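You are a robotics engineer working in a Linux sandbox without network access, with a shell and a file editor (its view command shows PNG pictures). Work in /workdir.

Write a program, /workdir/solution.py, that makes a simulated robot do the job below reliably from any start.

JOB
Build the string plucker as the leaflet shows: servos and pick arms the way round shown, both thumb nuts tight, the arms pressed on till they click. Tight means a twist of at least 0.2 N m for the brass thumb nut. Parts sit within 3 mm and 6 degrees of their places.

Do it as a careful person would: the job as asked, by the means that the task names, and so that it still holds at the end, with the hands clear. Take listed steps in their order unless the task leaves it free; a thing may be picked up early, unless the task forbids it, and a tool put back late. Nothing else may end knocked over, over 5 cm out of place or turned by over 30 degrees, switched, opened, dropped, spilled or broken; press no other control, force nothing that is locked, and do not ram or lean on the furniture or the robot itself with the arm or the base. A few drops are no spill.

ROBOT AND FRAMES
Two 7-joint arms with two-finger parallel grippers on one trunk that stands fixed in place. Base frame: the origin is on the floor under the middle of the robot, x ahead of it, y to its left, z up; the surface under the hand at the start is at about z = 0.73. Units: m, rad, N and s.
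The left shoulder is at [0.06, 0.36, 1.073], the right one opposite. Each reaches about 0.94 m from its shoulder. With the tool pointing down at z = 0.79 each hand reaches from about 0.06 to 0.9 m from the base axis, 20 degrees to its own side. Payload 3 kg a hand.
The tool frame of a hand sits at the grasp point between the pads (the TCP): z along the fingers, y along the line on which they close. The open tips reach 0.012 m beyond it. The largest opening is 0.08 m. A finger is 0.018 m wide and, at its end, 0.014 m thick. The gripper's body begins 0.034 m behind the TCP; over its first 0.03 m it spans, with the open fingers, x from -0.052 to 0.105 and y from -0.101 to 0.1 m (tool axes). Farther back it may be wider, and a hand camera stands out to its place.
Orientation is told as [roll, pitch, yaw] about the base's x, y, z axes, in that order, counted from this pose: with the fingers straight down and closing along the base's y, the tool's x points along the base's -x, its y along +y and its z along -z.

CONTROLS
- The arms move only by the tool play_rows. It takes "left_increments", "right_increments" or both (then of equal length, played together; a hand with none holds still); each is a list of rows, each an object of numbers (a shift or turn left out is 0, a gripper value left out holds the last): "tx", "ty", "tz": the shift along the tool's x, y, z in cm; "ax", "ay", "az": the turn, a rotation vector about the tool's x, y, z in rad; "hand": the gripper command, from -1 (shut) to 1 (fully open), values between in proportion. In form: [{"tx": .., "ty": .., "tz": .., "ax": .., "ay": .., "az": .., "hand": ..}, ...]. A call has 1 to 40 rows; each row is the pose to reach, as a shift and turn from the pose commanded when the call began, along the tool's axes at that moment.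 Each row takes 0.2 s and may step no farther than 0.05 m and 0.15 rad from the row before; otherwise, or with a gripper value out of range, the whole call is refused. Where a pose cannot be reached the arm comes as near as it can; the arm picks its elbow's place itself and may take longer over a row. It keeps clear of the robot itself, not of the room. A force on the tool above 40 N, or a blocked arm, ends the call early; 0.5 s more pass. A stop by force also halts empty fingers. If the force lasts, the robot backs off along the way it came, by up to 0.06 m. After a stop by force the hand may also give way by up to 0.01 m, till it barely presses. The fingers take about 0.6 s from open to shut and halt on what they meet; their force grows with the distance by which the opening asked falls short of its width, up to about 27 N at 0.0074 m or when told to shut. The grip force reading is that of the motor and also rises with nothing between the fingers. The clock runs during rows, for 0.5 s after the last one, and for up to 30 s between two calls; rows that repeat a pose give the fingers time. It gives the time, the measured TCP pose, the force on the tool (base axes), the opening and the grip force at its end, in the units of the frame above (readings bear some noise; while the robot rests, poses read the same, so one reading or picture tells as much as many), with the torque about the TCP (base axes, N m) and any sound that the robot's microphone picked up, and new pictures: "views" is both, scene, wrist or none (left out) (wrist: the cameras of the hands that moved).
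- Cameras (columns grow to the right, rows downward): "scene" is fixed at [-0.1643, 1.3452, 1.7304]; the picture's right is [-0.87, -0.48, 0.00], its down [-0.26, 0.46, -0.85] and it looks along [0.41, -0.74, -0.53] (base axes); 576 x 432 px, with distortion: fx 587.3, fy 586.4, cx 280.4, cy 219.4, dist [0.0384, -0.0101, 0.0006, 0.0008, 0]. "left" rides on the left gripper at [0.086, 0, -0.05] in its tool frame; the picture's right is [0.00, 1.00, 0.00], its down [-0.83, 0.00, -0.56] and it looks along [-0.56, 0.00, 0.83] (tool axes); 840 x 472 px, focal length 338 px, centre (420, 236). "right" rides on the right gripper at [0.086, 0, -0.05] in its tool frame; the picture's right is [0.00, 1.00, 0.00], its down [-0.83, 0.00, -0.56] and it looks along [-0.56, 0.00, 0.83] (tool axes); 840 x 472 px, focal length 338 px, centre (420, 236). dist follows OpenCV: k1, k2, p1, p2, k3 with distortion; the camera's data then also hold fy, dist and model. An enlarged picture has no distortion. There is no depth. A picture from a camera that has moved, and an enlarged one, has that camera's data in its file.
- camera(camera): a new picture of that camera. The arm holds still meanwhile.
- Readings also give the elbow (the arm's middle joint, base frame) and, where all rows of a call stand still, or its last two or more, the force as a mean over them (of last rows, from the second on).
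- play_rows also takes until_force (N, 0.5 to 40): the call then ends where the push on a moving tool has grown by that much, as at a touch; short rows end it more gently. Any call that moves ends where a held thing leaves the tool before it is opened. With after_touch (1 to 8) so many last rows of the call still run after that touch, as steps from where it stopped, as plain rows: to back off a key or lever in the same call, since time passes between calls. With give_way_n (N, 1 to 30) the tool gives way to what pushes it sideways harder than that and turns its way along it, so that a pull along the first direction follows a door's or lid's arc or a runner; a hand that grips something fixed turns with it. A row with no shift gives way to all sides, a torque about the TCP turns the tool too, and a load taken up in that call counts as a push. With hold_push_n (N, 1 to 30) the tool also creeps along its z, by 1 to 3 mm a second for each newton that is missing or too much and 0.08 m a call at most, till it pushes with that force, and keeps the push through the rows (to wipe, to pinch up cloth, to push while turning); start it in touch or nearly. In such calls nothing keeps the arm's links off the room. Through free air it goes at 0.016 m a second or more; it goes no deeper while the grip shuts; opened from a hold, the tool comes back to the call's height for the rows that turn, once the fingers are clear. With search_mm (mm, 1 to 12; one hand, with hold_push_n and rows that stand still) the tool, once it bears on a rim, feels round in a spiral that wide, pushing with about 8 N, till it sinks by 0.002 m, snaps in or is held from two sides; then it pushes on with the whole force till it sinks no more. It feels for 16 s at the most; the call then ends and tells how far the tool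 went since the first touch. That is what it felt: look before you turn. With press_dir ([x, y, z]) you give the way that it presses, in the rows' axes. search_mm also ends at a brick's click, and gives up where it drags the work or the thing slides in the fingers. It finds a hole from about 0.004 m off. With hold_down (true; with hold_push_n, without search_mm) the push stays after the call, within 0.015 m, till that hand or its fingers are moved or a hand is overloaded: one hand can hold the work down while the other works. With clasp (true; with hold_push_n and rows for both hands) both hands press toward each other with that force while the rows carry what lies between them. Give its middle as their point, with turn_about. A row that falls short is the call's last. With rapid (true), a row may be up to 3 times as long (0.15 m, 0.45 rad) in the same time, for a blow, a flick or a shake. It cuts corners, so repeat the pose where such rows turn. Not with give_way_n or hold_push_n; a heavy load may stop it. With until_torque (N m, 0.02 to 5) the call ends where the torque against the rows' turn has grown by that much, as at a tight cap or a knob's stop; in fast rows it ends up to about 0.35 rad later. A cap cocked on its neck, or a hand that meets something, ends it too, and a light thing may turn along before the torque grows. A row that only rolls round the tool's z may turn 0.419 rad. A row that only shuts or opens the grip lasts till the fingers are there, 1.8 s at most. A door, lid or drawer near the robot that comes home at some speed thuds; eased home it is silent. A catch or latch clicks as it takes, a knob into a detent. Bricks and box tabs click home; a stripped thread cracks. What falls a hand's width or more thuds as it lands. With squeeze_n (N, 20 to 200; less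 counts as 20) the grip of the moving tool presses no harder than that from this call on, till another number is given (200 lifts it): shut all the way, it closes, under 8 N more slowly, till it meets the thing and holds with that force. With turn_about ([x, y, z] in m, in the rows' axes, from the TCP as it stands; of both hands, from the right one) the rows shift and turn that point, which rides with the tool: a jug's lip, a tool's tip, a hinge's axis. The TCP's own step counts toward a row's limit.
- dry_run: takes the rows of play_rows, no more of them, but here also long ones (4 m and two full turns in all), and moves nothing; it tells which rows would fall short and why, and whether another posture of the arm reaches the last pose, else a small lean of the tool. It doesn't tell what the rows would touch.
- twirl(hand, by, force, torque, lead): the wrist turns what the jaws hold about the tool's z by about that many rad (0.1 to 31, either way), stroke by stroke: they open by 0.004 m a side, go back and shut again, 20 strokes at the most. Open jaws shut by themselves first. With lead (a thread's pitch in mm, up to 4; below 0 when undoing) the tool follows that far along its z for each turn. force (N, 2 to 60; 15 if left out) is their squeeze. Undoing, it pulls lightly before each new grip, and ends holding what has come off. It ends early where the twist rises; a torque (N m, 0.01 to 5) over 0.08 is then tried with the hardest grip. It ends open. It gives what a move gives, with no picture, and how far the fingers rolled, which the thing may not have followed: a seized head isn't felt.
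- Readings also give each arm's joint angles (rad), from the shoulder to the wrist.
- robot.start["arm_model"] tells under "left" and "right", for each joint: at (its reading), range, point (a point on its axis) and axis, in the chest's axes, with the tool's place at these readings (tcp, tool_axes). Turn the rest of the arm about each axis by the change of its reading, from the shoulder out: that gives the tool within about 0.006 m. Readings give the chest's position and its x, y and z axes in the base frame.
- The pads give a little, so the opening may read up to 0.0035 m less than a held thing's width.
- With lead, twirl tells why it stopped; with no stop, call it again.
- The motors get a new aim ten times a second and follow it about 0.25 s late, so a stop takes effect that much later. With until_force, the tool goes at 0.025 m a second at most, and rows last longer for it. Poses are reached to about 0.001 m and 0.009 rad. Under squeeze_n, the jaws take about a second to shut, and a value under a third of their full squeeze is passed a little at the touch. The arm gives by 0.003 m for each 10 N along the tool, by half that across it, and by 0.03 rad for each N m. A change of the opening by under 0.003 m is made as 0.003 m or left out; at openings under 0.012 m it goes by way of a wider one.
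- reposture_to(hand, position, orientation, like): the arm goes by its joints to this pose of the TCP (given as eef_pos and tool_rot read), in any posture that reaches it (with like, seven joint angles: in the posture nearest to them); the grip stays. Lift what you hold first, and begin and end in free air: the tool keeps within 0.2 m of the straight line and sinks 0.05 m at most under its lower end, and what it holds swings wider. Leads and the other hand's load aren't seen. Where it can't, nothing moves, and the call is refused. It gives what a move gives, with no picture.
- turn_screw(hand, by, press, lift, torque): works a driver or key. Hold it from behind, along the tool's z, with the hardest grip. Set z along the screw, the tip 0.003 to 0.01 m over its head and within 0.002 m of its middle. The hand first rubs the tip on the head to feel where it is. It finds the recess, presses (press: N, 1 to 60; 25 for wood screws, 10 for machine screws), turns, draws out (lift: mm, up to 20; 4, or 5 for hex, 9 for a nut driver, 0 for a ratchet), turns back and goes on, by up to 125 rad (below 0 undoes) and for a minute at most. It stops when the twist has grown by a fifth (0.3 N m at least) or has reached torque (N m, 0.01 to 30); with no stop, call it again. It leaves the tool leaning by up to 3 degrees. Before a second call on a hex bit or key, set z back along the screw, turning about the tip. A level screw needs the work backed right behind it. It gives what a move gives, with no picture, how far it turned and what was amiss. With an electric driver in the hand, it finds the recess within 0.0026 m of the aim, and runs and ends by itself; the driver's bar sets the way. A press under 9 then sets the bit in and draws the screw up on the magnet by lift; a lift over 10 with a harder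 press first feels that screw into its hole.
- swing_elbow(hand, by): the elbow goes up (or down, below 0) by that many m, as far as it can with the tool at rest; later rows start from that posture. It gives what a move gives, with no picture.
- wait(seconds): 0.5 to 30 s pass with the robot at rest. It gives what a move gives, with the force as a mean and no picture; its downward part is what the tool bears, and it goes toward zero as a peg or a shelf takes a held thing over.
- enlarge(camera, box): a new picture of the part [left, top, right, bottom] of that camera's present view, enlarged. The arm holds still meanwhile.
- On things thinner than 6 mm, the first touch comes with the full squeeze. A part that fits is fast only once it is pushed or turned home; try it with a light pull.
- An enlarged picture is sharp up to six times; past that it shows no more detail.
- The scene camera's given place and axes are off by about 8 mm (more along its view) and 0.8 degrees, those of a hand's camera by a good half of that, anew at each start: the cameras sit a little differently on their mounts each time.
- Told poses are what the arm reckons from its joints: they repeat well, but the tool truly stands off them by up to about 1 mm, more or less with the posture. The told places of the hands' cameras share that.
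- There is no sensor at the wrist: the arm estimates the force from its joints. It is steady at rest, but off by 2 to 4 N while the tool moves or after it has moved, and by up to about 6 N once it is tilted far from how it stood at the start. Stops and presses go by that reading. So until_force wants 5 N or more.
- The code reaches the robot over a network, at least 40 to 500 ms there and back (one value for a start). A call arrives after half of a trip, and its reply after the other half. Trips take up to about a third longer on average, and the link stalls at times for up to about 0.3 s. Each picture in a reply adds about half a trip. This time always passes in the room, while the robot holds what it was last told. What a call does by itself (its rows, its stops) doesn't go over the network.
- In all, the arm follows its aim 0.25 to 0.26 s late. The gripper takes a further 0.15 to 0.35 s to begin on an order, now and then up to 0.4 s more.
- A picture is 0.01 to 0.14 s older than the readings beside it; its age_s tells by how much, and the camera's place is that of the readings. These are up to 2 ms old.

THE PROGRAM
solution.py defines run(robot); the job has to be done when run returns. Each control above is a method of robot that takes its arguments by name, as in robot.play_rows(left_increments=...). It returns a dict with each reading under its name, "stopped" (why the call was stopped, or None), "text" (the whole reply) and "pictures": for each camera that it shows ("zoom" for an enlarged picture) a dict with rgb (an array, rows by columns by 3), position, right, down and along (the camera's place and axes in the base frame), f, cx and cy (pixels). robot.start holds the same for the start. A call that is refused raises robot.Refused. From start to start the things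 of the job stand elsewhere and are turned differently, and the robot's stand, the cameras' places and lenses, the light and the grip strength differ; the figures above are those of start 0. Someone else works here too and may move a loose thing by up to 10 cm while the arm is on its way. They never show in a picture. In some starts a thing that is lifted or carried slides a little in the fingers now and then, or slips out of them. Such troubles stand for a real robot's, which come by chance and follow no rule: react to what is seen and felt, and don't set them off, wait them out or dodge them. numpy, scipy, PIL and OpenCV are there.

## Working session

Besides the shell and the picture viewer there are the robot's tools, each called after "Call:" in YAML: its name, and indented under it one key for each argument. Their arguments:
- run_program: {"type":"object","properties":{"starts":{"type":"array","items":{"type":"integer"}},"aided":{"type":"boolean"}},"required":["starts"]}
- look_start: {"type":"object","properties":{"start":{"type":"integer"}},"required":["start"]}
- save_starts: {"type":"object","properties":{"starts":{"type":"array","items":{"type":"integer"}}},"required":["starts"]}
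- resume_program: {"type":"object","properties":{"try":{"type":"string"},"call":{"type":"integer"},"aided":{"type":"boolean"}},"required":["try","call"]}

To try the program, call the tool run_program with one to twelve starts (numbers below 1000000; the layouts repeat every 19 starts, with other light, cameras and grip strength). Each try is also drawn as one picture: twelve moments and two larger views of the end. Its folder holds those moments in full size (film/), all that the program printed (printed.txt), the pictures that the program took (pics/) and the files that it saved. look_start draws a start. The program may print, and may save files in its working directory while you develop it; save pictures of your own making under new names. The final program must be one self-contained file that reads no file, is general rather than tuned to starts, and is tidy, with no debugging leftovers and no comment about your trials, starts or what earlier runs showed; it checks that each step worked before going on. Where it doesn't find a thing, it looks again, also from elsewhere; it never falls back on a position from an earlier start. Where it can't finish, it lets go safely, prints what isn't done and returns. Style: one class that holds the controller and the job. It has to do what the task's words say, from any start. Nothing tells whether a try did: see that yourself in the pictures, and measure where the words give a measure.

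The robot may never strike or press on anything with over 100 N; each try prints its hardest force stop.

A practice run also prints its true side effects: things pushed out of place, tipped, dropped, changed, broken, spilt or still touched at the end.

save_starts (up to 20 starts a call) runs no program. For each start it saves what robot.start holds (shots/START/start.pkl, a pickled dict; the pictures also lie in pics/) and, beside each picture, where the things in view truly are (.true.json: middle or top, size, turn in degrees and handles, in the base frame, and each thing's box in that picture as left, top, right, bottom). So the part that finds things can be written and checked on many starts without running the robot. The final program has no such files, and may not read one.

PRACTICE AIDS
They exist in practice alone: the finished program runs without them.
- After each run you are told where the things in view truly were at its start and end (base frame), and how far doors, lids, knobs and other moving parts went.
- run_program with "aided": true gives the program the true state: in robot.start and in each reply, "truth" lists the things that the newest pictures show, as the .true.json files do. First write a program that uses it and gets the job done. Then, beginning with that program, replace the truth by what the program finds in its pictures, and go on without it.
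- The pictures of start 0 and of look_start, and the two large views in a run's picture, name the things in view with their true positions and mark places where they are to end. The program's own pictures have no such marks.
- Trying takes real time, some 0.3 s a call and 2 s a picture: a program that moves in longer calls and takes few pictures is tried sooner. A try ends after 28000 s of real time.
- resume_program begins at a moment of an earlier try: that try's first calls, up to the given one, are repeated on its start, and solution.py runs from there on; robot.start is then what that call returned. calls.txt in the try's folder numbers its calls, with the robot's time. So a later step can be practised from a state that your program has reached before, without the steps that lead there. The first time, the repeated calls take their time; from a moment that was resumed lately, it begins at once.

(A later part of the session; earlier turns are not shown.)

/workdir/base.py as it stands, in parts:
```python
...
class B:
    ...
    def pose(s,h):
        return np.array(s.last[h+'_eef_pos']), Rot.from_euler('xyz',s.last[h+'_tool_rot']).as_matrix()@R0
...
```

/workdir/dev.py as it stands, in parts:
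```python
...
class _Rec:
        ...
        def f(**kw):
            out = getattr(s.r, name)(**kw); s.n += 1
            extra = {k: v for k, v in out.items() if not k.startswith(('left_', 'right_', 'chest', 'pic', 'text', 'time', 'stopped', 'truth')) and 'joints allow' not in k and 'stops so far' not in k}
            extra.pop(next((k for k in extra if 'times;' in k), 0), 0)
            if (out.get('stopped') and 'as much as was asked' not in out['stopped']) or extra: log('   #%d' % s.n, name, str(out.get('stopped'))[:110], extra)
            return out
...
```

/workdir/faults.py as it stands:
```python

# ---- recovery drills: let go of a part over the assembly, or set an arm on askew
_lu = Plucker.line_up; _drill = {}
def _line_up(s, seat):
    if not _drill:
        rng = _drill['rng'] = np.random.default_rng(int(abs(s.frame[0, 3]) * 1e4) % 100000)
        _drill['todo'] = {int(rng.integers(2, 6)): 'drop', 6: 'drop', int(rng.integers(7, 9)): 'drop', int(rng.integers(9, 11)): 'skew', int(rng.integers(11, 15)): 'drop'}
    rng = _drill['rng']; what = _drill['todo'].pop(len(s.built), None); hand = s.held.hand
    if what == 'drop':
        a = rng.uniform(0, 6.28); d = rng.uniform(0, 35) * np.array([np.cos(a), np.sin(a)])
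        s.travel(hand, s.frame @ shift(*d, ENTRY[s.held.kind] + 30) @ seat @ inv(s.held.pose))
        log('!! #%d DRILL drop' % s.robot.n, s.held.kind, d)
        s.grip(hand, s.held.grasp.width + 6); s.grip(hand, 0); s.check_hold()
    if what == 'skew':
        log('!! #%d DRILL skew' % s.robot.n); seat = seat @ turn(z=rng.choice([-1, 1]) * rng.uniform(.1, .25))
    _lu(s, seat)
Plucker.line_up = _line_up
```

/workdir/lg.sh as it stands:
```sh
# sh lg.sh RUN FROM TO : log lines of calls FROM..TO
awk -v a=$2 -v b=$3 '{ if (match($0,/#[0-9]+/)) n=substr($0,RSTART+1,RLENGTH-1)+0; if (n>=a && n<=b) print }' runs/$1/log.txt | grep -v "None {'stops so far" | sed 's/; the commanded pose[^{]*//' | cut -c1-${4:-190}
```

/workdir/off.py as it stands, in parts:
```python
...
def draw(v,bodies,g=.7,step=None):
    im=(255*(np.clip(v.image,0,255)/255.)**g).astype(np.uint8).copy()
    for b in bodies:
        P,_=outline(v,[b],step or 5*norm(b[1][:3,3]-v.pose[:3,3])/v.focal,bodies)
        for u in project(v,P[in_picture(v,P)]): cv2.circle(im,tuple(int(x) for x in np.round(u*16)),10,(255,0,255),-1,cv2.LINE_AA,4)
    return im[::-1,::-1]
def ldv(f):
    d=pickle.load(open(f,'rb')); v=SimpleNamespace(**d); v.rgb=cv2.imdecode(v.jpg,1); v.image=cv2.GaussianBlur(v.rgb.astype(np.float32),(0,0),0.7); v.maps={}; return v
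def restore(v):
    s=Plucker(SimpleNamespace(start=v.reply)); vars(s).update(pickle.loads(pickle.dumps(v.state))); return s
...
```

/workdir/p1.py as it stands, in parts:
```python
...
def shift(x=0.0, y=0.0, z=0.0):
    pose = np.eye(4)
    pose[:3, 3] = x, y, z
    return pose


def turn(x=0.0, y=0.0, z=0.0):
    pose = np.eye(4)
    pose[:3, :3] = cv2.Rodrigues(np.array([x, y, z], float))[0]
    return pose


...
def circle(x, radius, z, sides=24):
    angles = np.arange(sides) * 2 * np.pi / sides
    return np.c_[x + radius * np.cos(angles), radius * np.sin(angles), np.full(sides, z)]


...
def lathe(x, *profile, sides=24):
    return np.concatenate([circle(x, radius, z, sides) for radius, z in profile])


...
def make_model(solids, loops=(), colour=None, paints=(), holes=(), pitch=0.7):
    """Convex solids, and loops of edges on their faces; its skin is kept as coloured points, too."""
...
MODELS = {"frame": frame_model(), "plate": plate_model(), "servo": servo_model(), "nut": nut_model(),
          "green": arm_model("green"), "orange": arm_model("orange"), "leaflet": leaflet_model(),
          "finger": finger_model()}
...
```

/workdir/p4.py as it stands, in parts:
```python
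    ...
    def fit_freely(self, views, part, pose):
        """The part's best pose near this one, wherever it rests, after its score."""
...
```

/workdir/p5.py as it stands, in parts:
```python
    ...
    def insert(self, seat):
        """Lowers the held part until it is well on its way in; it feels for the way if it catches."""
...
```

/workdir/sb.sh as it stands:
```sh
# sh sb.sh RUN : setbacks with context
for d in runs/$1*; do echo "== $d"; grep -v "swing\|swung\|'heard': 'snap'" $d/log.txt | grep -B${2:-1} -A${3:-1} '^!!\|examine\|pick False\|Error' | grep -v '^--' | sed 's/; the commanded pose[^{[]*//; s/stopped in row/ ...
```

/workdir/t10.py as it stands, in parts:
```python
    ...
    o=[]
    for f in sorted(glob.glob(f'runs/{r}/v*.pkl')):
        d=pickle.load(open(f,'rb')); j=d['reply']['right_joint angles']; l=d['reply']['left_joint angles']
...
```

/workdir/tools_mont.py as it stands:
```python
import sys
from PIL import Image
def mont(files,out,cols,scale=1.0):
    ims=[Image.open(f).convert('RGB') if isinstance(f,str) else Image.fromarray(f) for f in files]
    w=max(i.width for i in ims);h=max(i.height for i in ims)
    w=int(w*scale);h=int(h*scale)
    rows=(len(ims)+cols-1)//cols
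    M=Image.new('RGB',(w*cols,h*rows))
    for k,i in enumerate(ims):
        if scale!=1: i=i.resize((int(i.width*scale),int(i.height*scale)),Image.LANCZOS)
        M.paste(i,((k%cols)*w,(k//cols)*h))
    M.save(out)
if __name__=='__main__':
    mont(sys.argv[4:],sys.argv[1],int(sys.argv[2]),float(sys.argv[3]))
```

Call:
run_program:
  starts: [111,114,115,116,118,120]

```text
start 111: the program ran to its end; ended at 1010 s after 371 calls; force stops 0; side effects: none; picture: runs/025_start111/film.png
truly, at the start (base frame, m): plucker frame middle [0.63, -0.057, 0.753], turned 91.0 degrees; clamp plate middle [0.757, -0.113, 0.737], turned -91.0 degrees; mini servo middle [0.669, 0.24, 0.749], turned 140.0 degrees; mini servo middle [0.581, 0.204, 0.749], turned 130.0 degrees; mini servo middle [0.745, 0.196, 0.749], turned 159.0 degrees; mini servo middle [0.643, 0.331, 0.749], turned -87.0 degrees; mini servo middle [0.587, 0.145, 0.749], turned -39.0 degrees; mini servo middle [0.706, 0.306, 0.749], turned -101.0 degrees; pick arm middle [0.675, -0.329, 0.743], turned 6.0 degrees; pick arm middle [0.606, -0.268, 0.743], turned -122.0 degrees; pick arm middle [0.517, 0.034, 0.743], turned -102.0 degrees; pick arm middle [0.539, -0.355, 0.743], turned -97.0 degrees; pick arm middle [0.461, -0.096, 0.743], turned -163.0 degrees; pick arm middle [0.531, -0.064, 0.743], turned -178.0 degrees; brass thumb nut middle [0.743, 0.127, 0.737], turned -1.0 degrees; brass thumb nut middle [0.798, -0.347, 0.737], turned -148.0 degrees
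truly, at the end (base frame, m): plucker frame middle [0.63, -0.057, 0.753], turned 91.0 degrees; clamp plate middle [0.757, -0.113, 0.737], turned -91.0 degrees; mini servo middle [0.601, -0.005, 0.758], turned 90.0 degrees; mini servo middle [0.612, -0.071, 0.758], turned 91.0 degrees; mini servo middle [0.745, 0.196, 0.749], turned 159.0 degrees; mini servo middle [0.654, -0.136, 0.758], turned 90.0 degrees; mini servo middle [0.624, -0.137, 0.758], turned 91.0 degrees; mini servo middle [0.698, -0.033, 0.74], turned -28.0 degrees; pick arm middle [0.675, -0.329, 0.743], turned 6.0 degrees; pick arm middle [0.606, -0.268, 0.743], turned -122.0 degrees; pick arm middle [0.517, 0.034, 0.743], turned -102.0 degrees; pick arm middle [0.539, -0.355, 0.743], turned -97.0 degrees; pick arm middle [0.461, -0.096, 0.743], turned -163.0 degrees; pick arm middle [0.531, -0.064, 0.743], turned -178.0 degrees; brass thumb nut middle [0.743, 0.127, 0.737], turned -1.0 degrees; brass thumb nut middle [0.798, -0.347, 0.737], turned -148.0 degrees
Setback: the servo part slipped.
Setback: no servo part is within reach.
Setback: no servo part is within reach.
Setback: no servo part is within reach.
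Setback: no servo part is within reach.
CRASH

start 114: the program ran to its end; ended at 2203 s after 895 calls; force stops 0; side effects: none; picture: runs/025_start114/film.png
truly, at the start (base frame, m): plucker frame middle [0.645, 0.105, 0.753], turned -83.0 degrees; clamp plate middle [0.775, 0.11, 0.737], turned -90.0 degrees; mini servo middle [0.516, 0.178, 0.749], turned -1.0 degrees; mini servo middle [0.511, 0.398, 0.749], turned 42.0 degrees; mini servo middle [0.439, 0.143, 0.749], turned 69.0 degrees; mini servo middle [0.782, 0.307, 0.749], turned -139.0 degrees; mini servo middle [0.6, 0.351, 0.749], turned 83.0 degrees; mini servo middle [0.678, 0.441, 0.749], turned 127.0 degrees; pick arm middle [0.529, -0.128, 0.743], turned 66.0 degrees; pick arm middle [0.704, -0.117, 0.743], turned 108.0 degrees; pick arm middle [0.61, -0.109, 0.743], turned -137.0 degrees; pick arm middle [0.795, -0.077, 0.743], turned 65.0 degrees; pick arm middle [0.44, 0.074, 0.743], turned 98.0 degrees; pick arm middle [0.781, -0.21, 0.743], turned -73.0 degrees; brass thumb nut middle [0.507, 0.082, 0.737], turned 149.0 degrees; brass thumb nut middle [0.67, -0.273, 0.737], turned -21.0 degrees
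truly, at the end (base frame, m): plucker frame middle [0.643, 0.104, 0.753], turned -83.0 degrees; clamp plate middle [0.645, 0.105, 0.764], turned -83.0 degrees; mini servo middle [0.678, 0.056, 0.758], turned -83.0 degrees; mini servo middle [0.611, 0.181, 0.758], turned -83.0 degrees; mini servo middle [0.629, 0.117, 0.758], turned -83.0 degrees; mini servo middle [0.647, 0.053, 0.758], turned -83.0 degrees; mini servo middle [0.66, 0.12, 0.758], turned -83.0 degrees; mini servo middle [0.642, 0.185, 0.758], turned -84.0 degrees; pick arm middle [0.529, -0.128, 0.743], turned 66.0 degrees; pick arm middle [0.704, -0.117, 0.743], turned 108.0 degrees; pick arm middle [0.61, -0.109, 0.743], turned -137.0 degrees; pick arm middle [0.662, 0.1, 0.785], turned -84.0 degrees; pick arm middle [0.667, 0.057, 0.773], turned -80.0 degrees; pick arm middle [0.644, 0.165, 0.785], turned -83.0 degrees; brass thumb nut middle [0.632, 0.23, 0.769], turned 84.0 degrees; brass thumb nut middle [0.661, -0.02, 0.769], turned -32.0 degrees
Setback: the servo part slipped.
Setback: the fingers did not get down to the servo part.
Setback: the plate part slipped.
Setback: the nut part slipped.
Setback: the green part is not on its seat.
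Setback: the green part slipped.
Setback: no green part is within reach.
Setback: no green part is within reach.
Setback: no green part is within reach.
Setback: no green part is within reach.
CRASH

start 115: the program ran to its end; ended at 974 s after 392 calls; force stops 0; side effects: none; picture: runs/025_start115/film.png
truly, at the start (base frame, m): plucker frame middle [0.681, 0.094, 0.753], turned 87.0 degrees; clamp plate middle [0.812, 0.013, 0.737], turned -87.0 degrees; mini servo middle [0.736, 0.327, 0.749], turned -167.0 degrees; mini servo middle [0.513, 0.332, 0.749], turned 132.0 degrees; mini servo middle [0.584, 0.285, 0.749], turned -14.0 degrees; mini servo middle [0.766, 0.255, 0.749], turned -83.0 degrees; mini servo middle [0.486, -0.027, 0.749], turned 81.0 degrees; mini servo middle [0.715, 0.382, 0.749], turned -141.0 degrees; pick arm middle [0.529, -0.116, 0.743], turned -172.0 degrees; pick arm middle [0.438, -0.16, 0.743], turned 123.0 degrees; pick arm middle [0.657, -0.32, 0.743], turned -152.0 degrees; pick arm middle [0.65, -0.188, 0.743], turned 67.0 degrees; pick arm middle [0.641, -0.268, 0.743], turned -88.0 degrees; pick arm middle [0.75, -0.302, 0.743], turned -18.0 degrees; brass thumb nut middle [0.627, -0.11, 0.737], turned 74.0 degrees; brass thumb nut middle [0.771, -0.191, 0.737], turned -149.0 degrees
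truly, at the end (base frame, m): plucker frame middle [0.681, 0.094, 0.753], turned 87.0 degrees; clamp plate middle [0.812, 0.013, 0.737], turned -87.0 degrees; mini servo middle [0.7, 0.012, 0.758], turned 86.0 degrees; mini servo middle [0.668, 0.015, 0.758], turned 87.0 degrees; mini servo middle [0.661, 0.081, 0.758], turned 87.0 degrees; mini servo middle [0.655, 0.148, 0.758], turned 86.0 degrees; mini servo middle [0.486, -0.027, 0.749], turned 81.0 degrees; mini servo middle [0.682, 0.078, 0.769], turned 105.0 degrees; pick arm middle [0.529, -0.116, 0.743], turned -172.0 degrees; pick arm middle [0.438, -0.16, 0.743], turned 123.0 degrees; pick arm middle [0.657, -0.32, 0.743], turned -152.0 degrees; pick arm middle [0.65, -0.188, 0.743], turned 67.0 degrees; pick arm middle [0.641, -0.268, 0.743], turned -88.0 degrees; pick arm middle [0.75, -0.302, 0.743], turned -18.0 degrees; brass thumb nut middle [0.627, -0.11, 0.737], turned 74.0 degrees; brass thumb nut middle [0.771, -0.191, 0.737], turned -149.0 degrees
Setback: the left hand was held up: stopped in row 16 (left hand): the held thing left the tool; the commanded pose is now the measured one.
Setback: the servo part slipped.
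Setback: no servo part is within reach.
Setback: no servo part is within reach.
Setback: no servo part is within reach.
Setback: no servo part is within reach.
CRASH

start 116: the program ran to its end; ended at 2467 s after 999 calls; force stops 0; side effects: none; picture: runs/025_start116/film.png
truly, at the start (base frame, m): plucker frame middle [0.639, -0.068, 0.753], turned -88.0 degrees; clamp plate middle [0.767, -0.001, 0.737], turned -90.0 degrees; mini servo middle [0.7, 0.227, 0.749], turned -118.0 degrees; mini servo middle [0.617, 0.147, 0.749], turned -72.0 degrees; mini servo middle [0.659, 0.164, 0.749], turned 102.0 degrees; mini servo middle [0.535, 0.108, 0.749], turned 176.0 degrees; mini servo middle [0.499, -0.085, 0.749], turned -90.0 degrees; mini servo middle [0.662, 0.328, 0.749], turned -43.0 degrees; pick arm middle [0.528, -0.194, 0.743], turned 100.0 degrees; pick arm middle [0.444, -0.303, 0.743], turned -141.0 degrees; pick arm middle [0.496, -0.015, 0.743], turned 135.0 degrees; pick arm middle [0.651, -0.324, 0.743], turned -103.0 degrees; pick arm middle [0.516, -0.138, 0.743], turned 167.0 degrees; pick arm middle [0.803, -0.176, 0.743], turned 97.0 degrees; brass thumb nut middle [0.601, 0.212, 0.737], turned 90.0 degrees; brass thumb nut middle [0.502, -0.33, 0.737], turned 164.0 degrees
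truly, at the end (base frame, m): plucker frame middle [0.639, -0.066, 0.753], turned -89.0 degrees; clamp plate middle [0.641, -0.066, 0.764], turned -89.0 degrees; mini servo middle [0.625, -0.052, 0.758], turned -89.0 degrees; mini servo middle [0.637, -0.118, 0.758], turned -89.0 degrees; mini servo middle [0.645, 0.015, 0.758], turned -89.0 degrees; mini servo middle [0.669, -0.117, 0.758], turned -89.0 degrees; mini servo middle [0.657, -0.051, 0.758], turned -89.0 degrees; mini servo middle [0.613, 0.014, 0.758], turned -89.0 degrees; pick arm middle [0.528, -0.194, 0.743], turned 100.0 degrees; pick arm middle [0.444, -0.303, 0.743], turned -141.0 degrees; pick arm middle [0.623, 0.019, 0.775], turned -97.0 degrees; pick arm middle [0.645, -0.006, 0.785], turned -89.0 degrees; pick arm middle [0.657, -0.071, 0.785], turned -89.0 degrees; pick arm middle [0.67, -0.137, 0.785], turned -88.0 degrees; brass thumb nut middle [0.638, 0.06, 0.769], turned 146.0 degrees; brass thumb nut middle [0.645, -0.192, 0.769], turned -173.0 degrees
Setback: the servo part slipped.
Setback: the plate part slipped.
Setback: the nut part slipped.
Setback: the right hand was held up: stopped in row 4 (right hand): the held thing left the tool; the commanded pose is now the measured one.
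Setback: the green part is not on its seat.
Setback: the orange part slipped.
Setback: no orange part is within reach.
Setback: no orange part is within reach.
Setback: no orange part is within reach.
Setback: no orange part is within reach.
CRASH

start 118: the program ran to its end; ended at 1421 s after 604 calls; force stops 0; side effects: none; picture: runs/025_start118/film.png
truly, at the start (base frame, m): plucker frame middle [0.684, 0.004, 0.753], turned 85.0 degrees; clamp plate middle [0.821, 0.01, 0.737], turned -93.0 degrees; mini servo middle [0.701, 0.227, 0.749], turned -172.0 degrees; mini servo middle [0.538, -0.046, 0.749], turned 172.0 degrees; mini servo middle [0.491, 0.132, 0.749], turned 50.0 degrees; mini servo middle [0.787, 0.205, 0.749], turned -34.0 degrees; mini servo middle [0.59, 0.204, 0.749], turned -148.0 degrees; mini servo middle [0.566, 0.282, 0.749], turned 42.0 degrees; pick arm middle [0.779, -0.243, 0.743], turned -26.0 degrees; pick arm middle [0.823, -0.18, 0.743], turned 121.0 degrees; pick arm middle [0.69, -0.31, 0.743], turned -122.0 degrees; pick arm middle [0.632, -0.206, 0.743], turned 23.0 degrees; pick arm middle [0.502, -0.149, 0.743], turned 142.0 degrees; pick arm middle [0.664, -0.381, 0.743], turned 19.0 degrees; brass thumb nut middle [0.803, 0.306, 0.737], turned 94.0 degrees; brass thumb nut middle [0.563, -0.125, 0.737], turned -47.0 degrees
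truly, at the end (base frame, m): plucker frame middle [0.684, 0.004, 0.753], turned 84.0 degrees; clamp plate middle [0.682, 0.003, 0.765], turned 84.0 degrees; mini servo middle [0.66, 0.058, 0.758], turned 84.0 degrees; mini servo middle [0.668, -0.075, 0.758], turned 84.0 degrees; mini servo middle [0.7, -0.079, 0.758], turned 84.0 degrees; mini servo middle [0.692, 0.055, 0.758], turned 84.0 degrees; mini servo middle [0.664, -0.009, 0.758], turned 84.0 degrees; mini servo middle [0.695, -0.012, 0.758], turned 84.0 degrees; pick arm middle [0.779, -0.243, 0.743], turned -26.0 degrees; pick arm middle [0.823, -0.18, 0.743], turned 121.0 degrees; pick arm middle [0.69, -0.31, 0.743], turned -122.0 degrees; pick arm middle [0.632, -0.206, 0.743], turned 23.0 degrees; pick arm middle [0.502, -0.149, 0.743], turned 142.0 degrees; pick arm middle [0.664, -0.381, 0.743], turned 19.0 degrees; brass thumb nut middle [0.751, 0.116, 0.744], turned 106.0 degrees; brass thumb nut middle [0.669, -0.121, 0.769], turned -117.0 degrees
Setback: the servo part slipped.
Setback: the plate part slipped.
Setback: the nut part slipped.
Setback: no nut part is within reach.
Setback: no nut part is within reach.
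Setback: no nut part is within reach.
Setback: no nut part is within reach.
CRASH

start 120: the program ran to its end; ended at 1754 s after 749 calls; force stops 1, the hardest at 40 N; side effects: none; picture: runs/025_start120/film.png
truly, at the start (base frame, m): plucker frame middle [0.521, -0.033, 0.753], turned -34.0 degrees; clamp plate middle [0.763, -0.05, 0.737], turned -96.0 degrees; mini servo middle [0.787, 0.138, 0.749], turned 119.0 degrees; mini servo middle [0.657, 0.142, 0.749], turned -145.0 degrees; mini servo middle [0.868, 0.226, 0.749], turned 76.0 degrees; mini servo middle [0.696, 0.217, 0.749], turned 173.0 degrees; mini servo middle [0.514, 0.203, 0.749], turned -160.0 degrees; mini servo middle [0.418, 0.204, 0.749], turned 127.0 degrees; pick arm middle [0.691, -0.238, 0.743], turned 43.0 degrees; pick arm middle [0.611, -0.188, 0.743], turned 21.0 degrees; pick arm middle [0.454, -0.345, 0.743], turned -156.0 degrees; pick arm middle [0.49, -0.211, 0.743], turned 74.0 degrees; pick arm middle [0.54, -0.367, 0.743], turned 66.0 degrees; pick arm middle [0.739, -0.315, 0.743], turned 85.0 degrees; brass thumb nut middle [0.627, 0.196, 0.737], turned 139.0 degrees; brass thumb nut middle [0.632, -0.381, 0.737], turned 6.0 degrees
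truly, at the end (base frame, m): plucker frame middle [0.518, -0.041, 0.753], turned -37.0 degrees; clamp plate middle [0.519, -0.038, 0.764], turned -37.0 degrees; mini servo middle [0.459, 0.014, 0.758], turned -38.0 degrees; mini servo middle [0.499, -0.042, 0.758], turned -37.0 degrees; mini servo middle [0.557, -0.074, 0.758], turned -37.0 degrees; mini servo middle [0.44, -0.011, 0.758], turned -37.0 degrees; mini servo middle [0.577, -0.049, 0.758], turned -37.0 degrees; mini servo middle [0.518, -0.017, 0.758], turned -37.0 degrees; pick arm middle [0.456, -0.023, 0.785], turned -37.0 degrees; pick arm middle [0.574, -0.086, 0.785], turned -36.0 degrees; pick arm middle [0.515, -0.054, 0.785], turned -37.0 degrees; pick arm middle [0.534, -0.03, 0.785], turned -37.0 degrees; pick arm middle [0.593, -0.062, 0.785], turned -38.0 degrees; pick arm middle [0.475, 0.002, 0.785], turned -38.0 degrees; brass thumb nut middle [0.42, 0.038, 0.769], turned 121.0 degrees; brass thumb nut middle [0.62, -0.115, 0.769], turned -66.0 degrees
Setback: the left hand was held up: stopped in row 1 (left hand): the held thing left the tool; the commanded pose is now the measured one.
Setback: the plate part slipped.
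Setback: the nut part slipped.
Setback: the green part does not sit right.
Setback: the orange part slipped.
The plucker is built.
```

```bash
cd /workdir; for d in runs/025*; do echo "== $d"; grep "DRILL\|examine\|^!!\|40 N" $d/log.txt | grep -v "mount_part\|line_up the .* slipped" | awk '!/within reach/||!n++' | sed 's/; the commanded pose[^{[]*//; s/stopped in row/row/' | cut -c1-130; done
```

```text
== runs/025_start111
!! #117 DRILL drop servo [-1.09  4.72]
  #135 examine True s(705,-16,-19)0.79 z 12.3 up [ 0.02  0.99 -0.15] cpu 10.46
!! #194 choose no servo part is within reach op 79.9
== runs/025_start114
!! #72 DRILL drop servo [ 3.64 -0.6 ]
  #90 examine True s(677,62,-81)0.76 z 19.02 up [-0.45 -0.    0.89] cpu 10.39
!! #98 pick the fingers did not get down to the servo part op 38.9
!! #190 DRILL drop plate [-14.42  24.26]
  #202 examine True p(693,143,-73)0.88 z 21.45 up [-0.01 -0.55  0.84] cpu 11.18
!! #230 DRILL drop nut [-5.85 11.66]
  #248 examine True n(722,246,12)0.85 z -0.81 up [-0.01 -0.01  1.  ] cpu 3.64
!! #564 DRILL skew
!! #578 inspect the green part is not on its seat op 18.1
  #595 examine True g(658,112,-97)0.88 z 42.67 up [-0.   -0.01  1.  ] cpu 3.48
!! #645 DRILL drop green [-20.8  -22.85]
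  #663 examine True g(652,67,-70)0.83 z 36.49 up [-0.08 -0.85  0.52] cpu 3.94
!! #720 choose no green part is within reach op 79.6
== runs/025_start115
!! #95 line_up the left hand was held up: row 16 (left hand): the held thing left the tool
  #111 examine True s(708,253,174)0.76 z -0.07 up [0. 0. 1.] cpu 10.54
!! #138 DRILL drop servo [ 4.2  12.37]
  #156 examine True s(693,83,89)0.74 z 26.55 up [ 0.29 -0.71  0.64] cpu 10.95
!! #215 choose no servo part is within reach op 80.0
== runs/025_start116
!! #119 DRILL drop servo [ 9.57 30.17]
  #137 examine True s(638,-74,-48)0.83 z 31.93 up [ 0.  1. -0.] cpu 10.52
!! #199 DRILL drop plate [-14.36  12.23]
  #211 examine True p(655,-39,-88)0.90 z 46.75 up [-0.  0.  1.] cpu 11.06
!! #240 DRILL drop nut [6.62 6.59]
  #258 examine True n(670,24,33)0.72 z 26.11 up [0.07 0.02 1.  ] cpu 3.99
  #288 examine True n(523,59,-3)0.79 z 14.02 up [ 0.    0.04 -1.  ] cpu 3.79
  #313 examine True n(544,119,-2)0.76 z 14.13 up [ 0.03  0.01 -1.  ] cpu 3.38
  #341 examine True n(536,120,4)0.72 z 14.39 up [-0.03  0.05 -1.  ] cpu 3.52
  #370 examine True n(505,90,-8)0.91 z -0.77 up [ 0.01 -0.02  1.  ] cpu 3.64
!! #482 line_up the right hand was held up: row 4 (right hand): the held thing left the tool
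  #499 examine True n(504,-327,6)0.93 z -0.12 up [ 0. -0.  1.] cpu 3.34
!! #616 DRILL skew
!! #630 inspect the green part is not on its seat op 17.9
!! #746 DRILL drop orange [-25.97  18.54]
  #764 examine True o(632,30,-93)0.90 z 35.96 up [-0.06  0.66  0.75] cpu 4.01
!! #822 choose no orange part is within reach op 80.2
== runs/025_start118
!! #120 DRILL drop servo [  3.84 -13.36]
  #138 examine True s(709,-9,84)0.81 z 24.98 up [-0.  0.  1.] cpu 10.5
!! #191 DRILL drop plate [28.06 -4.36]
  #203 examine True p(685,16,84)0.90 z 47.03 up [ 0. -0.  1.] cpu 10.94
!! #353 DRILL drop nut [ -6.7  -20.92]
  #371 examine True n(754,114,-35)0.81 z 18.74 up [ 0.14  0.6  -0.79] cpu 3.59
!! #428 choose no nut part is within reach op 80.0
== runs/025_start120
  #89 examine True s(708,214,174)0.68 z 1.21 up [ 0.01 -0.    1.  ] cpu 10.62
!! #180 DRILL drop plate [-20.1    0.92]
  #193 examine True p(494,-13,-33)0.85 z 48.18 up [-0. -0.  1.] cpu 11.18
   #212 play_rows row 4 (right hand): the force on the tool passed its limit at 40 N (the readings are from after the {'the right 
!! #349 DRILL drop nut [-30.05  -9.85]
  #367 examine True n(592,-102,-1)0.88 z 33.99 up [ 0.   -0.01  1.  ] cpu 3.66
!! #508 DRILL skew
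!! #683 DRILL drop orange [-12.85 -10.33]
  #701 examine True o(540,-83,-24)0.95 z 39.72 up [-0.09  1.   -0.01] cpu 4.08
```

```bash
cd /workdir && export OPENBLAS_NUM_THREADS=1 && sh lg.sh 025_start116 255 372 150 | grep -v "frame \["; sh lg.sh 025_start120 193 222 190; cat > /tmp/t.py <<'E'
import sys; sys.path.insert(0,'.')
from off import *
ims=[]
for r,n in ((111,135),(114,663),(115,156),(116,764),(118,371),(116,258)):
    v=ldv(f'runs/025_start{r}/v{n:03d}.pkl'); ims.append(np.ascontiguousarray(draw(v,[])[:,180:660]))
mont(ims,'v/a.png',3,.8)
E
python /tmp/t.py
```

```text
  #258 examine True n(670,24,33)0.72 z 26.11 up [0.07 0.02 1.  ] cpu 3.99
#258 t=550 7 n(670,24,33)0.72 left cost 7.84 w 26 tilt 0.2 [520.  60. 730.   0.   0.   0.] cpu 77.91
   #259 swing_elbow None {'left hand out of reach, approached as far as the arm can': 'row 1'}
  #269 pick True n(670,24,34)0.74 z 758.0 [ 0.18 -0.    0.53  0.05  0.37 -0.38]
  #271 load [0.73, 0.72, 0.71, 0.7, 0.44] [ 0.18 -0.    0.53  0.05  0.37 -0.38] op 25.1
  #288 examine True n(523,59,-3)0.79 z 14.02 up [ 0.    0.04 -1.  ] cpu 3.79
#288 t=611 7 n(523,59,-3)0.79 left cost 48.35 w 26 tilt None [558.8  138.82 752.66 112.14 -52.13 -23.41] cpu 84.26
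  #294 pick True n(523,59,-6)0.75 z 744.73 [ 0.21 -0.   -0.03 -0.03  0.06 -0.3 ]
  #296 load [0.8, 0.8, 0.72, 0.78, 0.76] [-0.04  0.28  0.16  0.04 -3.09 -0.3 ] op 24.7
  #313 examine True n(544,119,-2)0.76 z 14.13 up [ 0.03  0.01 -1.  ] cpu 3.38
#313 t=663 7 n(544,119,-2)0.76 left cost 47.11 w 26 tilt None [ 520.95  100.96  752.23 -125.06  -64.87  -80.38] cpu 90.1
  #321 pick True n(543,119,-9)0.92 z 744.65 [-0.72  0.    0.06 -0.14 -0.09 -0.45]
  #323 load [0.89, 0.89, 0.85, 0.78, 0.87] [-0.73 -0.07 -0.02 -1.02 -4.97 -0.45] op 24.3
  #341 examine True n(536,120,4)0.72 z 14.39 up [-0.03  0.05 -1.  ] cpu 3.52
#341 t=716 7 n(536,120,4)0.72 left cost 44.72 w 26 tilt None [520.65 100.64 751.47  14.15 122.79  64.83] cpu 96.31
  #348 pick True n(536,120,4)0.83 z 744.92 [-0.27  0.    0.11  0.14  0.27 -0.47]
  #350 load [0.84, 0.84, 0.86, 0.84, 0.63] [-0.4  -0.02  0.23 -0.09 -3.66 -0.47] op 25.1
   #357 swing_elbow None {'left hand out of reach, approached as far as the arm can': 'row 1'}
   #362 swing_elbow None {'left hand out of reach, approached as far as the arm can': 'row 1'}
  #370 examine True n(505,90,-8)0.91 z -0.77 up [ 0.01 -0.02  1.  ] cpu 3.64
#370 t=772 7 n(505,90,-8)0.91 left cost 1.09 w 26 tilt 0 False cpu 101.96
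  #193 examine True p(494,-13,-33)0.85 z 48.18 up [-0. -0.  1.] cpu 11.18
#193 t=395 6 p(494,-13,-33)0.85 right cost 5.43 w 74 tilt -0.2 False cpu 60.49
   #194 swing_elbow None {'right hand out of reach, approached as far as the arm can': 'row 1'}
  #200 pick True p(495,-13,-33)0.94 z 777.63 [-0.03  0.   -0.12 -0.14  0.17  0.08]
  #202 load [0.93, 0.93, 0.43, 0.52, 0.38] [-0.03 -0.11 -0.16 -0.04  0.13  0.06] op 73.1
  #202 frame [0.92, 0.92, 0.92] [-2.05  3.45  0.78  0.38  0.27 -0.42]
  #204 load [0.93, 0.93, 0.45, 0.49, 0.38] [-0.03 -0.1  -0.16 -0.04  0.15  0.06] op 73.1
  #204 frame [0.91, 0.91, 0.91] [-0.07  0.01 -0.05 -0.   -0.    0.  ]
  #209 lined [ 0.2   0.04 20.66  0.09  0.2  -0.06]
   #212 play_rows stopped in row 4 (right hand): the force on the tool passed its limit at 40 N (the readings are from after the {'the right tool went since the first touch': [-0.0017, -0.00
  #212 inserted 7.07
  #215 frame [0.38, 0.86, 0.86] [ 2.04 -5.11  0.08  0.14 -0.08 -2.41]
  #215 inspect [0.86] [-0.3  -0.16  0.49 -0.13  0.14  0.09] True
#215 t=455 7 n(627,194,0)0.91 left cost 1.09 w 26 tilt 0 False cpu 65.62
  #222 pick True n(627,194,0)0.97 z 730.0 [-0.03  0.   -0.49 -0.06  0.06  0.08]
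```

View /workdir/v/a.png

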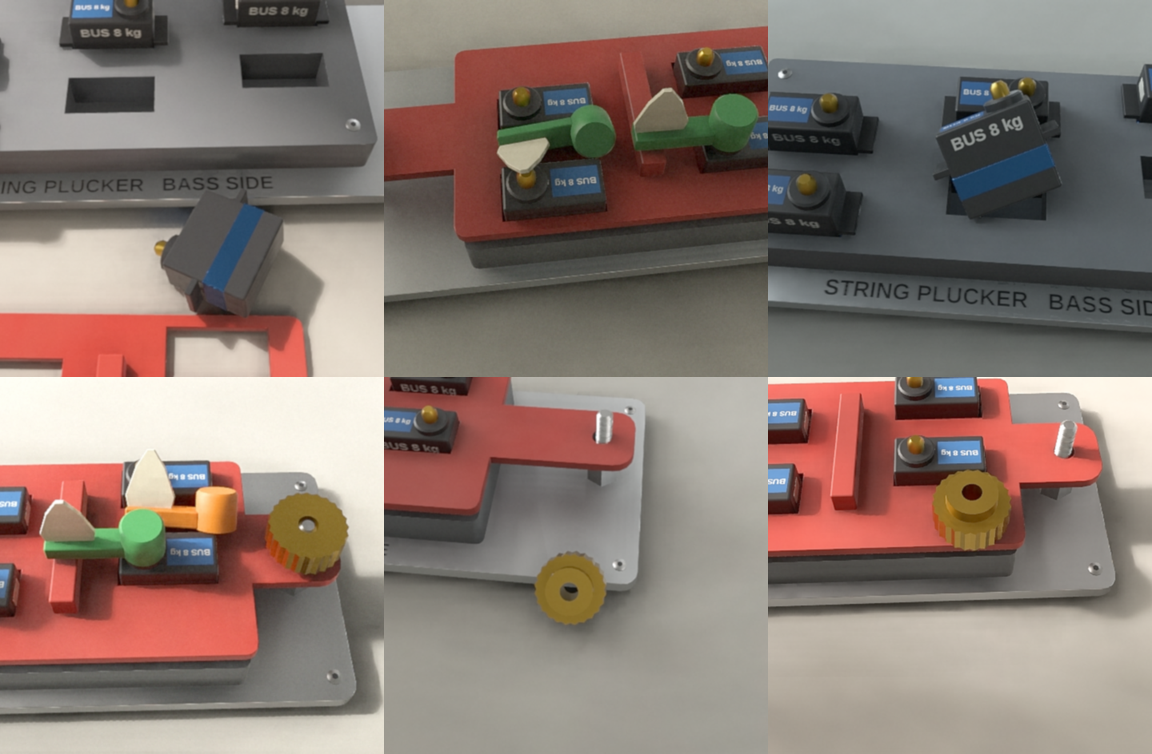

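```bash
cd /workdir && export OPENBLAS_NUM_THREADS=1 && for d in runs/02[45]*; do awk '/ 6 p\(/{f=1} / 7 n\(/{f=0} f' $d/log.txt > /tmp/x; echo ${d#*start} $(grep " 6 p(" /tmp/x | tail -1 | grep -o "w [0-9]* tilt [-0-9.]*") $(tail -4 /tmp/x | grep -v "lined\|inspect" | sed 's/play_rows.*hand): //; s/{.*touch.://; s/#[0-9]*//' | cut -c1-100); done; cat > /tmp/t.py <<'E'
import sys; sys.path.insert(0,'.')
from off import *
for r,n in (('025_start116',258),('025_start116',288),('025_start116',313),('025_start118',371),('024_start109',232),('024_start109',258)):
    ns=sorted(int(f[-7:-4]) for f in glob.glob(f'runs/{r}/v*.pkl')); i=ns.index(n); V=[ldv(f'runs/{r}/v{k:03d}.pkl') for k in ns[i-4:i+1:2]]; s=restore(V[-1])
    s2=restore(ldv(f'runs/{r}/v{ns[i+1]:03d}.pkl')); part=[p for p in s2.loose if p.kind=='nut' and p.examined][-1]; pose=part.pose
    if n==258 and '116' in r: pose=pose@shift(z=19)@turn(x=np.pi)
    s.loose=[p for p in s.loose if norm((p.pose-pose)[:3,3])>25]; o=[]
    for rad in (7,7.5,8,8.5,9):
      for h in (4,5):
        MODELS['nut']=make_model([lathe(0,(3,-.2),(3,0)),lathe(0, (rad, 0), (rad, h)), lathe(0, (12.8, h), (12.8, 14.8))], [circle(0, 3, 14.8)], "gold", [("", lathe(0, (3, -1), (3, 16)))])
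        o.append(s.fit_freely(V,part,pose)[0])
    print(r,n,np.array(o))
E
python /tmp/t.py
```

```text
100 w 74 tilt 0.55 it sank and bears again, or is held from two sides; the commanded pose is now th [0.0015, 0.000 inserted 4.84 frame [0.85, 0.85, 0.82, 0.82, 0.7, 0.7, 0.63, 0.65] [ 0.42 1.92 0.3 -0.26 0.23 -0.82]
102 w 8 tilt 0 inserted 11.07 frame [0.83, 0.83, 0.62, 0.61, 0.62, 0.47, 0.47, 0.42] [ 0.23 0.31 -0.21 -0.19 0.12 0.1 ]
103 w 74 tilt 0.2 inserted 6.81 frame [0.8, 0.8, 0.66, 0.66, 0.67, 0.68, 0.52, 0.5] [-0.31 -0.18 0.03 -0.09 0.02 0.15]
104 w 8 tilt 0.55 inserted 7.69 frame [0.83, 0.83, 0.77, 0.77, 0.7, 0.7, 0.65, 0.65] [ 0.03 0.22 0.04 0.2 -0.04 0.01]
106 w 74 tilt 0.2 inserted 9.9 frame [0.81, 0.81, 0.6, 0.6, 0.61, 0.49, 0.48, 0.51] [-0.1 0.33 -0.17 0.22 0.01 -0.06]
108 w 8 tilt 0 inserted 6.39 frame [0.85, 0.85, 0.65, 0.61, 0.69, 0.58, 0.55, 0.46] [ 0.48 0.16 0.29 -0.13 0.08 0.01]
109 w 74 tilt 0.2 play_rows None [0.0008, -0.0006, 0.0]} inserted 10.72 frame [0.77, 0.76, 0.65, 0.63, 0.63, 0.53, 0.5, 0.43] [ 0.6 1.11 -0.07 0.21 0.17 -0.42]
111
112 w 74 tilt 0.2 inserted 7.12 frame [0.79, 0.79, 0.55, 0.55, 0.56, 0.5, 0.45, 0.51] [-0.21 0.05 -0.06 0.38 -0. 0.11]
113 w 74 tilt 0.2 play_rows None [-0.0025, -0.0007, -0.0047]} inserted 6.54 frame [0.81, 0.81, 0.65, 0.65, 0.65, 0.54, 0.58, 0.55] [ 1.11 0.64 -0.02 0.18 0.06 0.07]
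111
114 w 74 tilt -0.2 inserted 6.96 frame [0.87, 0.86, 0.87] [-0.72 -0.3 0.27 0.03 -0.08 0.03]
115
116 w 74 tilt -0.2 inserted 7.51 frame [0.83, 0.83, 0.83] [-0.29 0.17 0.06 -0.5 0.05 0.06]
118 w 74 tilt -0.2 inserted 7.79 frame [0.89, 0.89, 0.89] [-0.4 -0.18 -0. -0.22 -0.14 -0.05]
120 w 74 tilt -0.2 the force on the tool passed its limit at 40 N (the readings are from after the [-0.0017, -0.00 inserted 7.07 frame [0.38, 0.86, 0.86] [ 2.04 -5.11 0.08 0.14 -0.08 -2.41]
025_start116 258 [0.67 0.66 0.67 0.67 0.7  0.7  0.71 0.73 0.69 0.69]
025_start116 288 [0.76 0.77 0.76 0.78 0.77 0.8  0.81 0.83 0.8  0.79]
025_start116 313 [0.72 0.75 0.72 0.74 0.75 0.77 0.76 0.79 0.75 0.76]
025_start118 371 [0.73 0.75 0.74 0.77 0.76 0.81 0.82 0.86 0.8  0.8 ]
024_start109 232 [0.78 0.8  0.77 0.79 0.79 0.84 0.83 0.87 0.81 0.82]
024_start109 258 [0.74 0.82 0.76 0.81 0.79 0.86 0.82 0.9  0.8  0.86]
```

```bash
cd /workdir && ls && wc -l p?.py dev.py faults.py && cat build.sh
```

```text
_extra.py
bak1
bak2
base.py
build.sh
cal9.pkl
cal9b.pkl
cr.py
dev.py
e1.py
e2.py
e3.py
e4.py
e5.py
e6.py
ed.py
faults.py
k0.npy
lg.sh
m1.py
m2.py
m3.py
m4.py
m5.py
meas.py
off.py
p1.py
p2.py
p3.py
p4.py
p5.py
p6.py
pfit.py
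pics
resume.py
runs
s0.py
s1.py
sb.sh
shots
solution.py
st.py
start0
sv.py
t1.py
t10.py
t11.py
t12.py
t13.py
t14.py
t15.py
t16.py
t17.py
t18.py
t2.py
t3.py
t4.py
t5.py
t6.py
t7.py
t8.py
t9.py
tools_mont.py
v
vw.py
  473 p1.py
  140 p2.py
  176 p3.py
  260 p4.py
  237 p5.py
  203 p6.py
   83 dev.py
   17 faults.py
 1589 total
cat p[1-9].py dev.py "$@" > solution.py && python -c "import ast;ast.parse(open('solution.py').read())"
```

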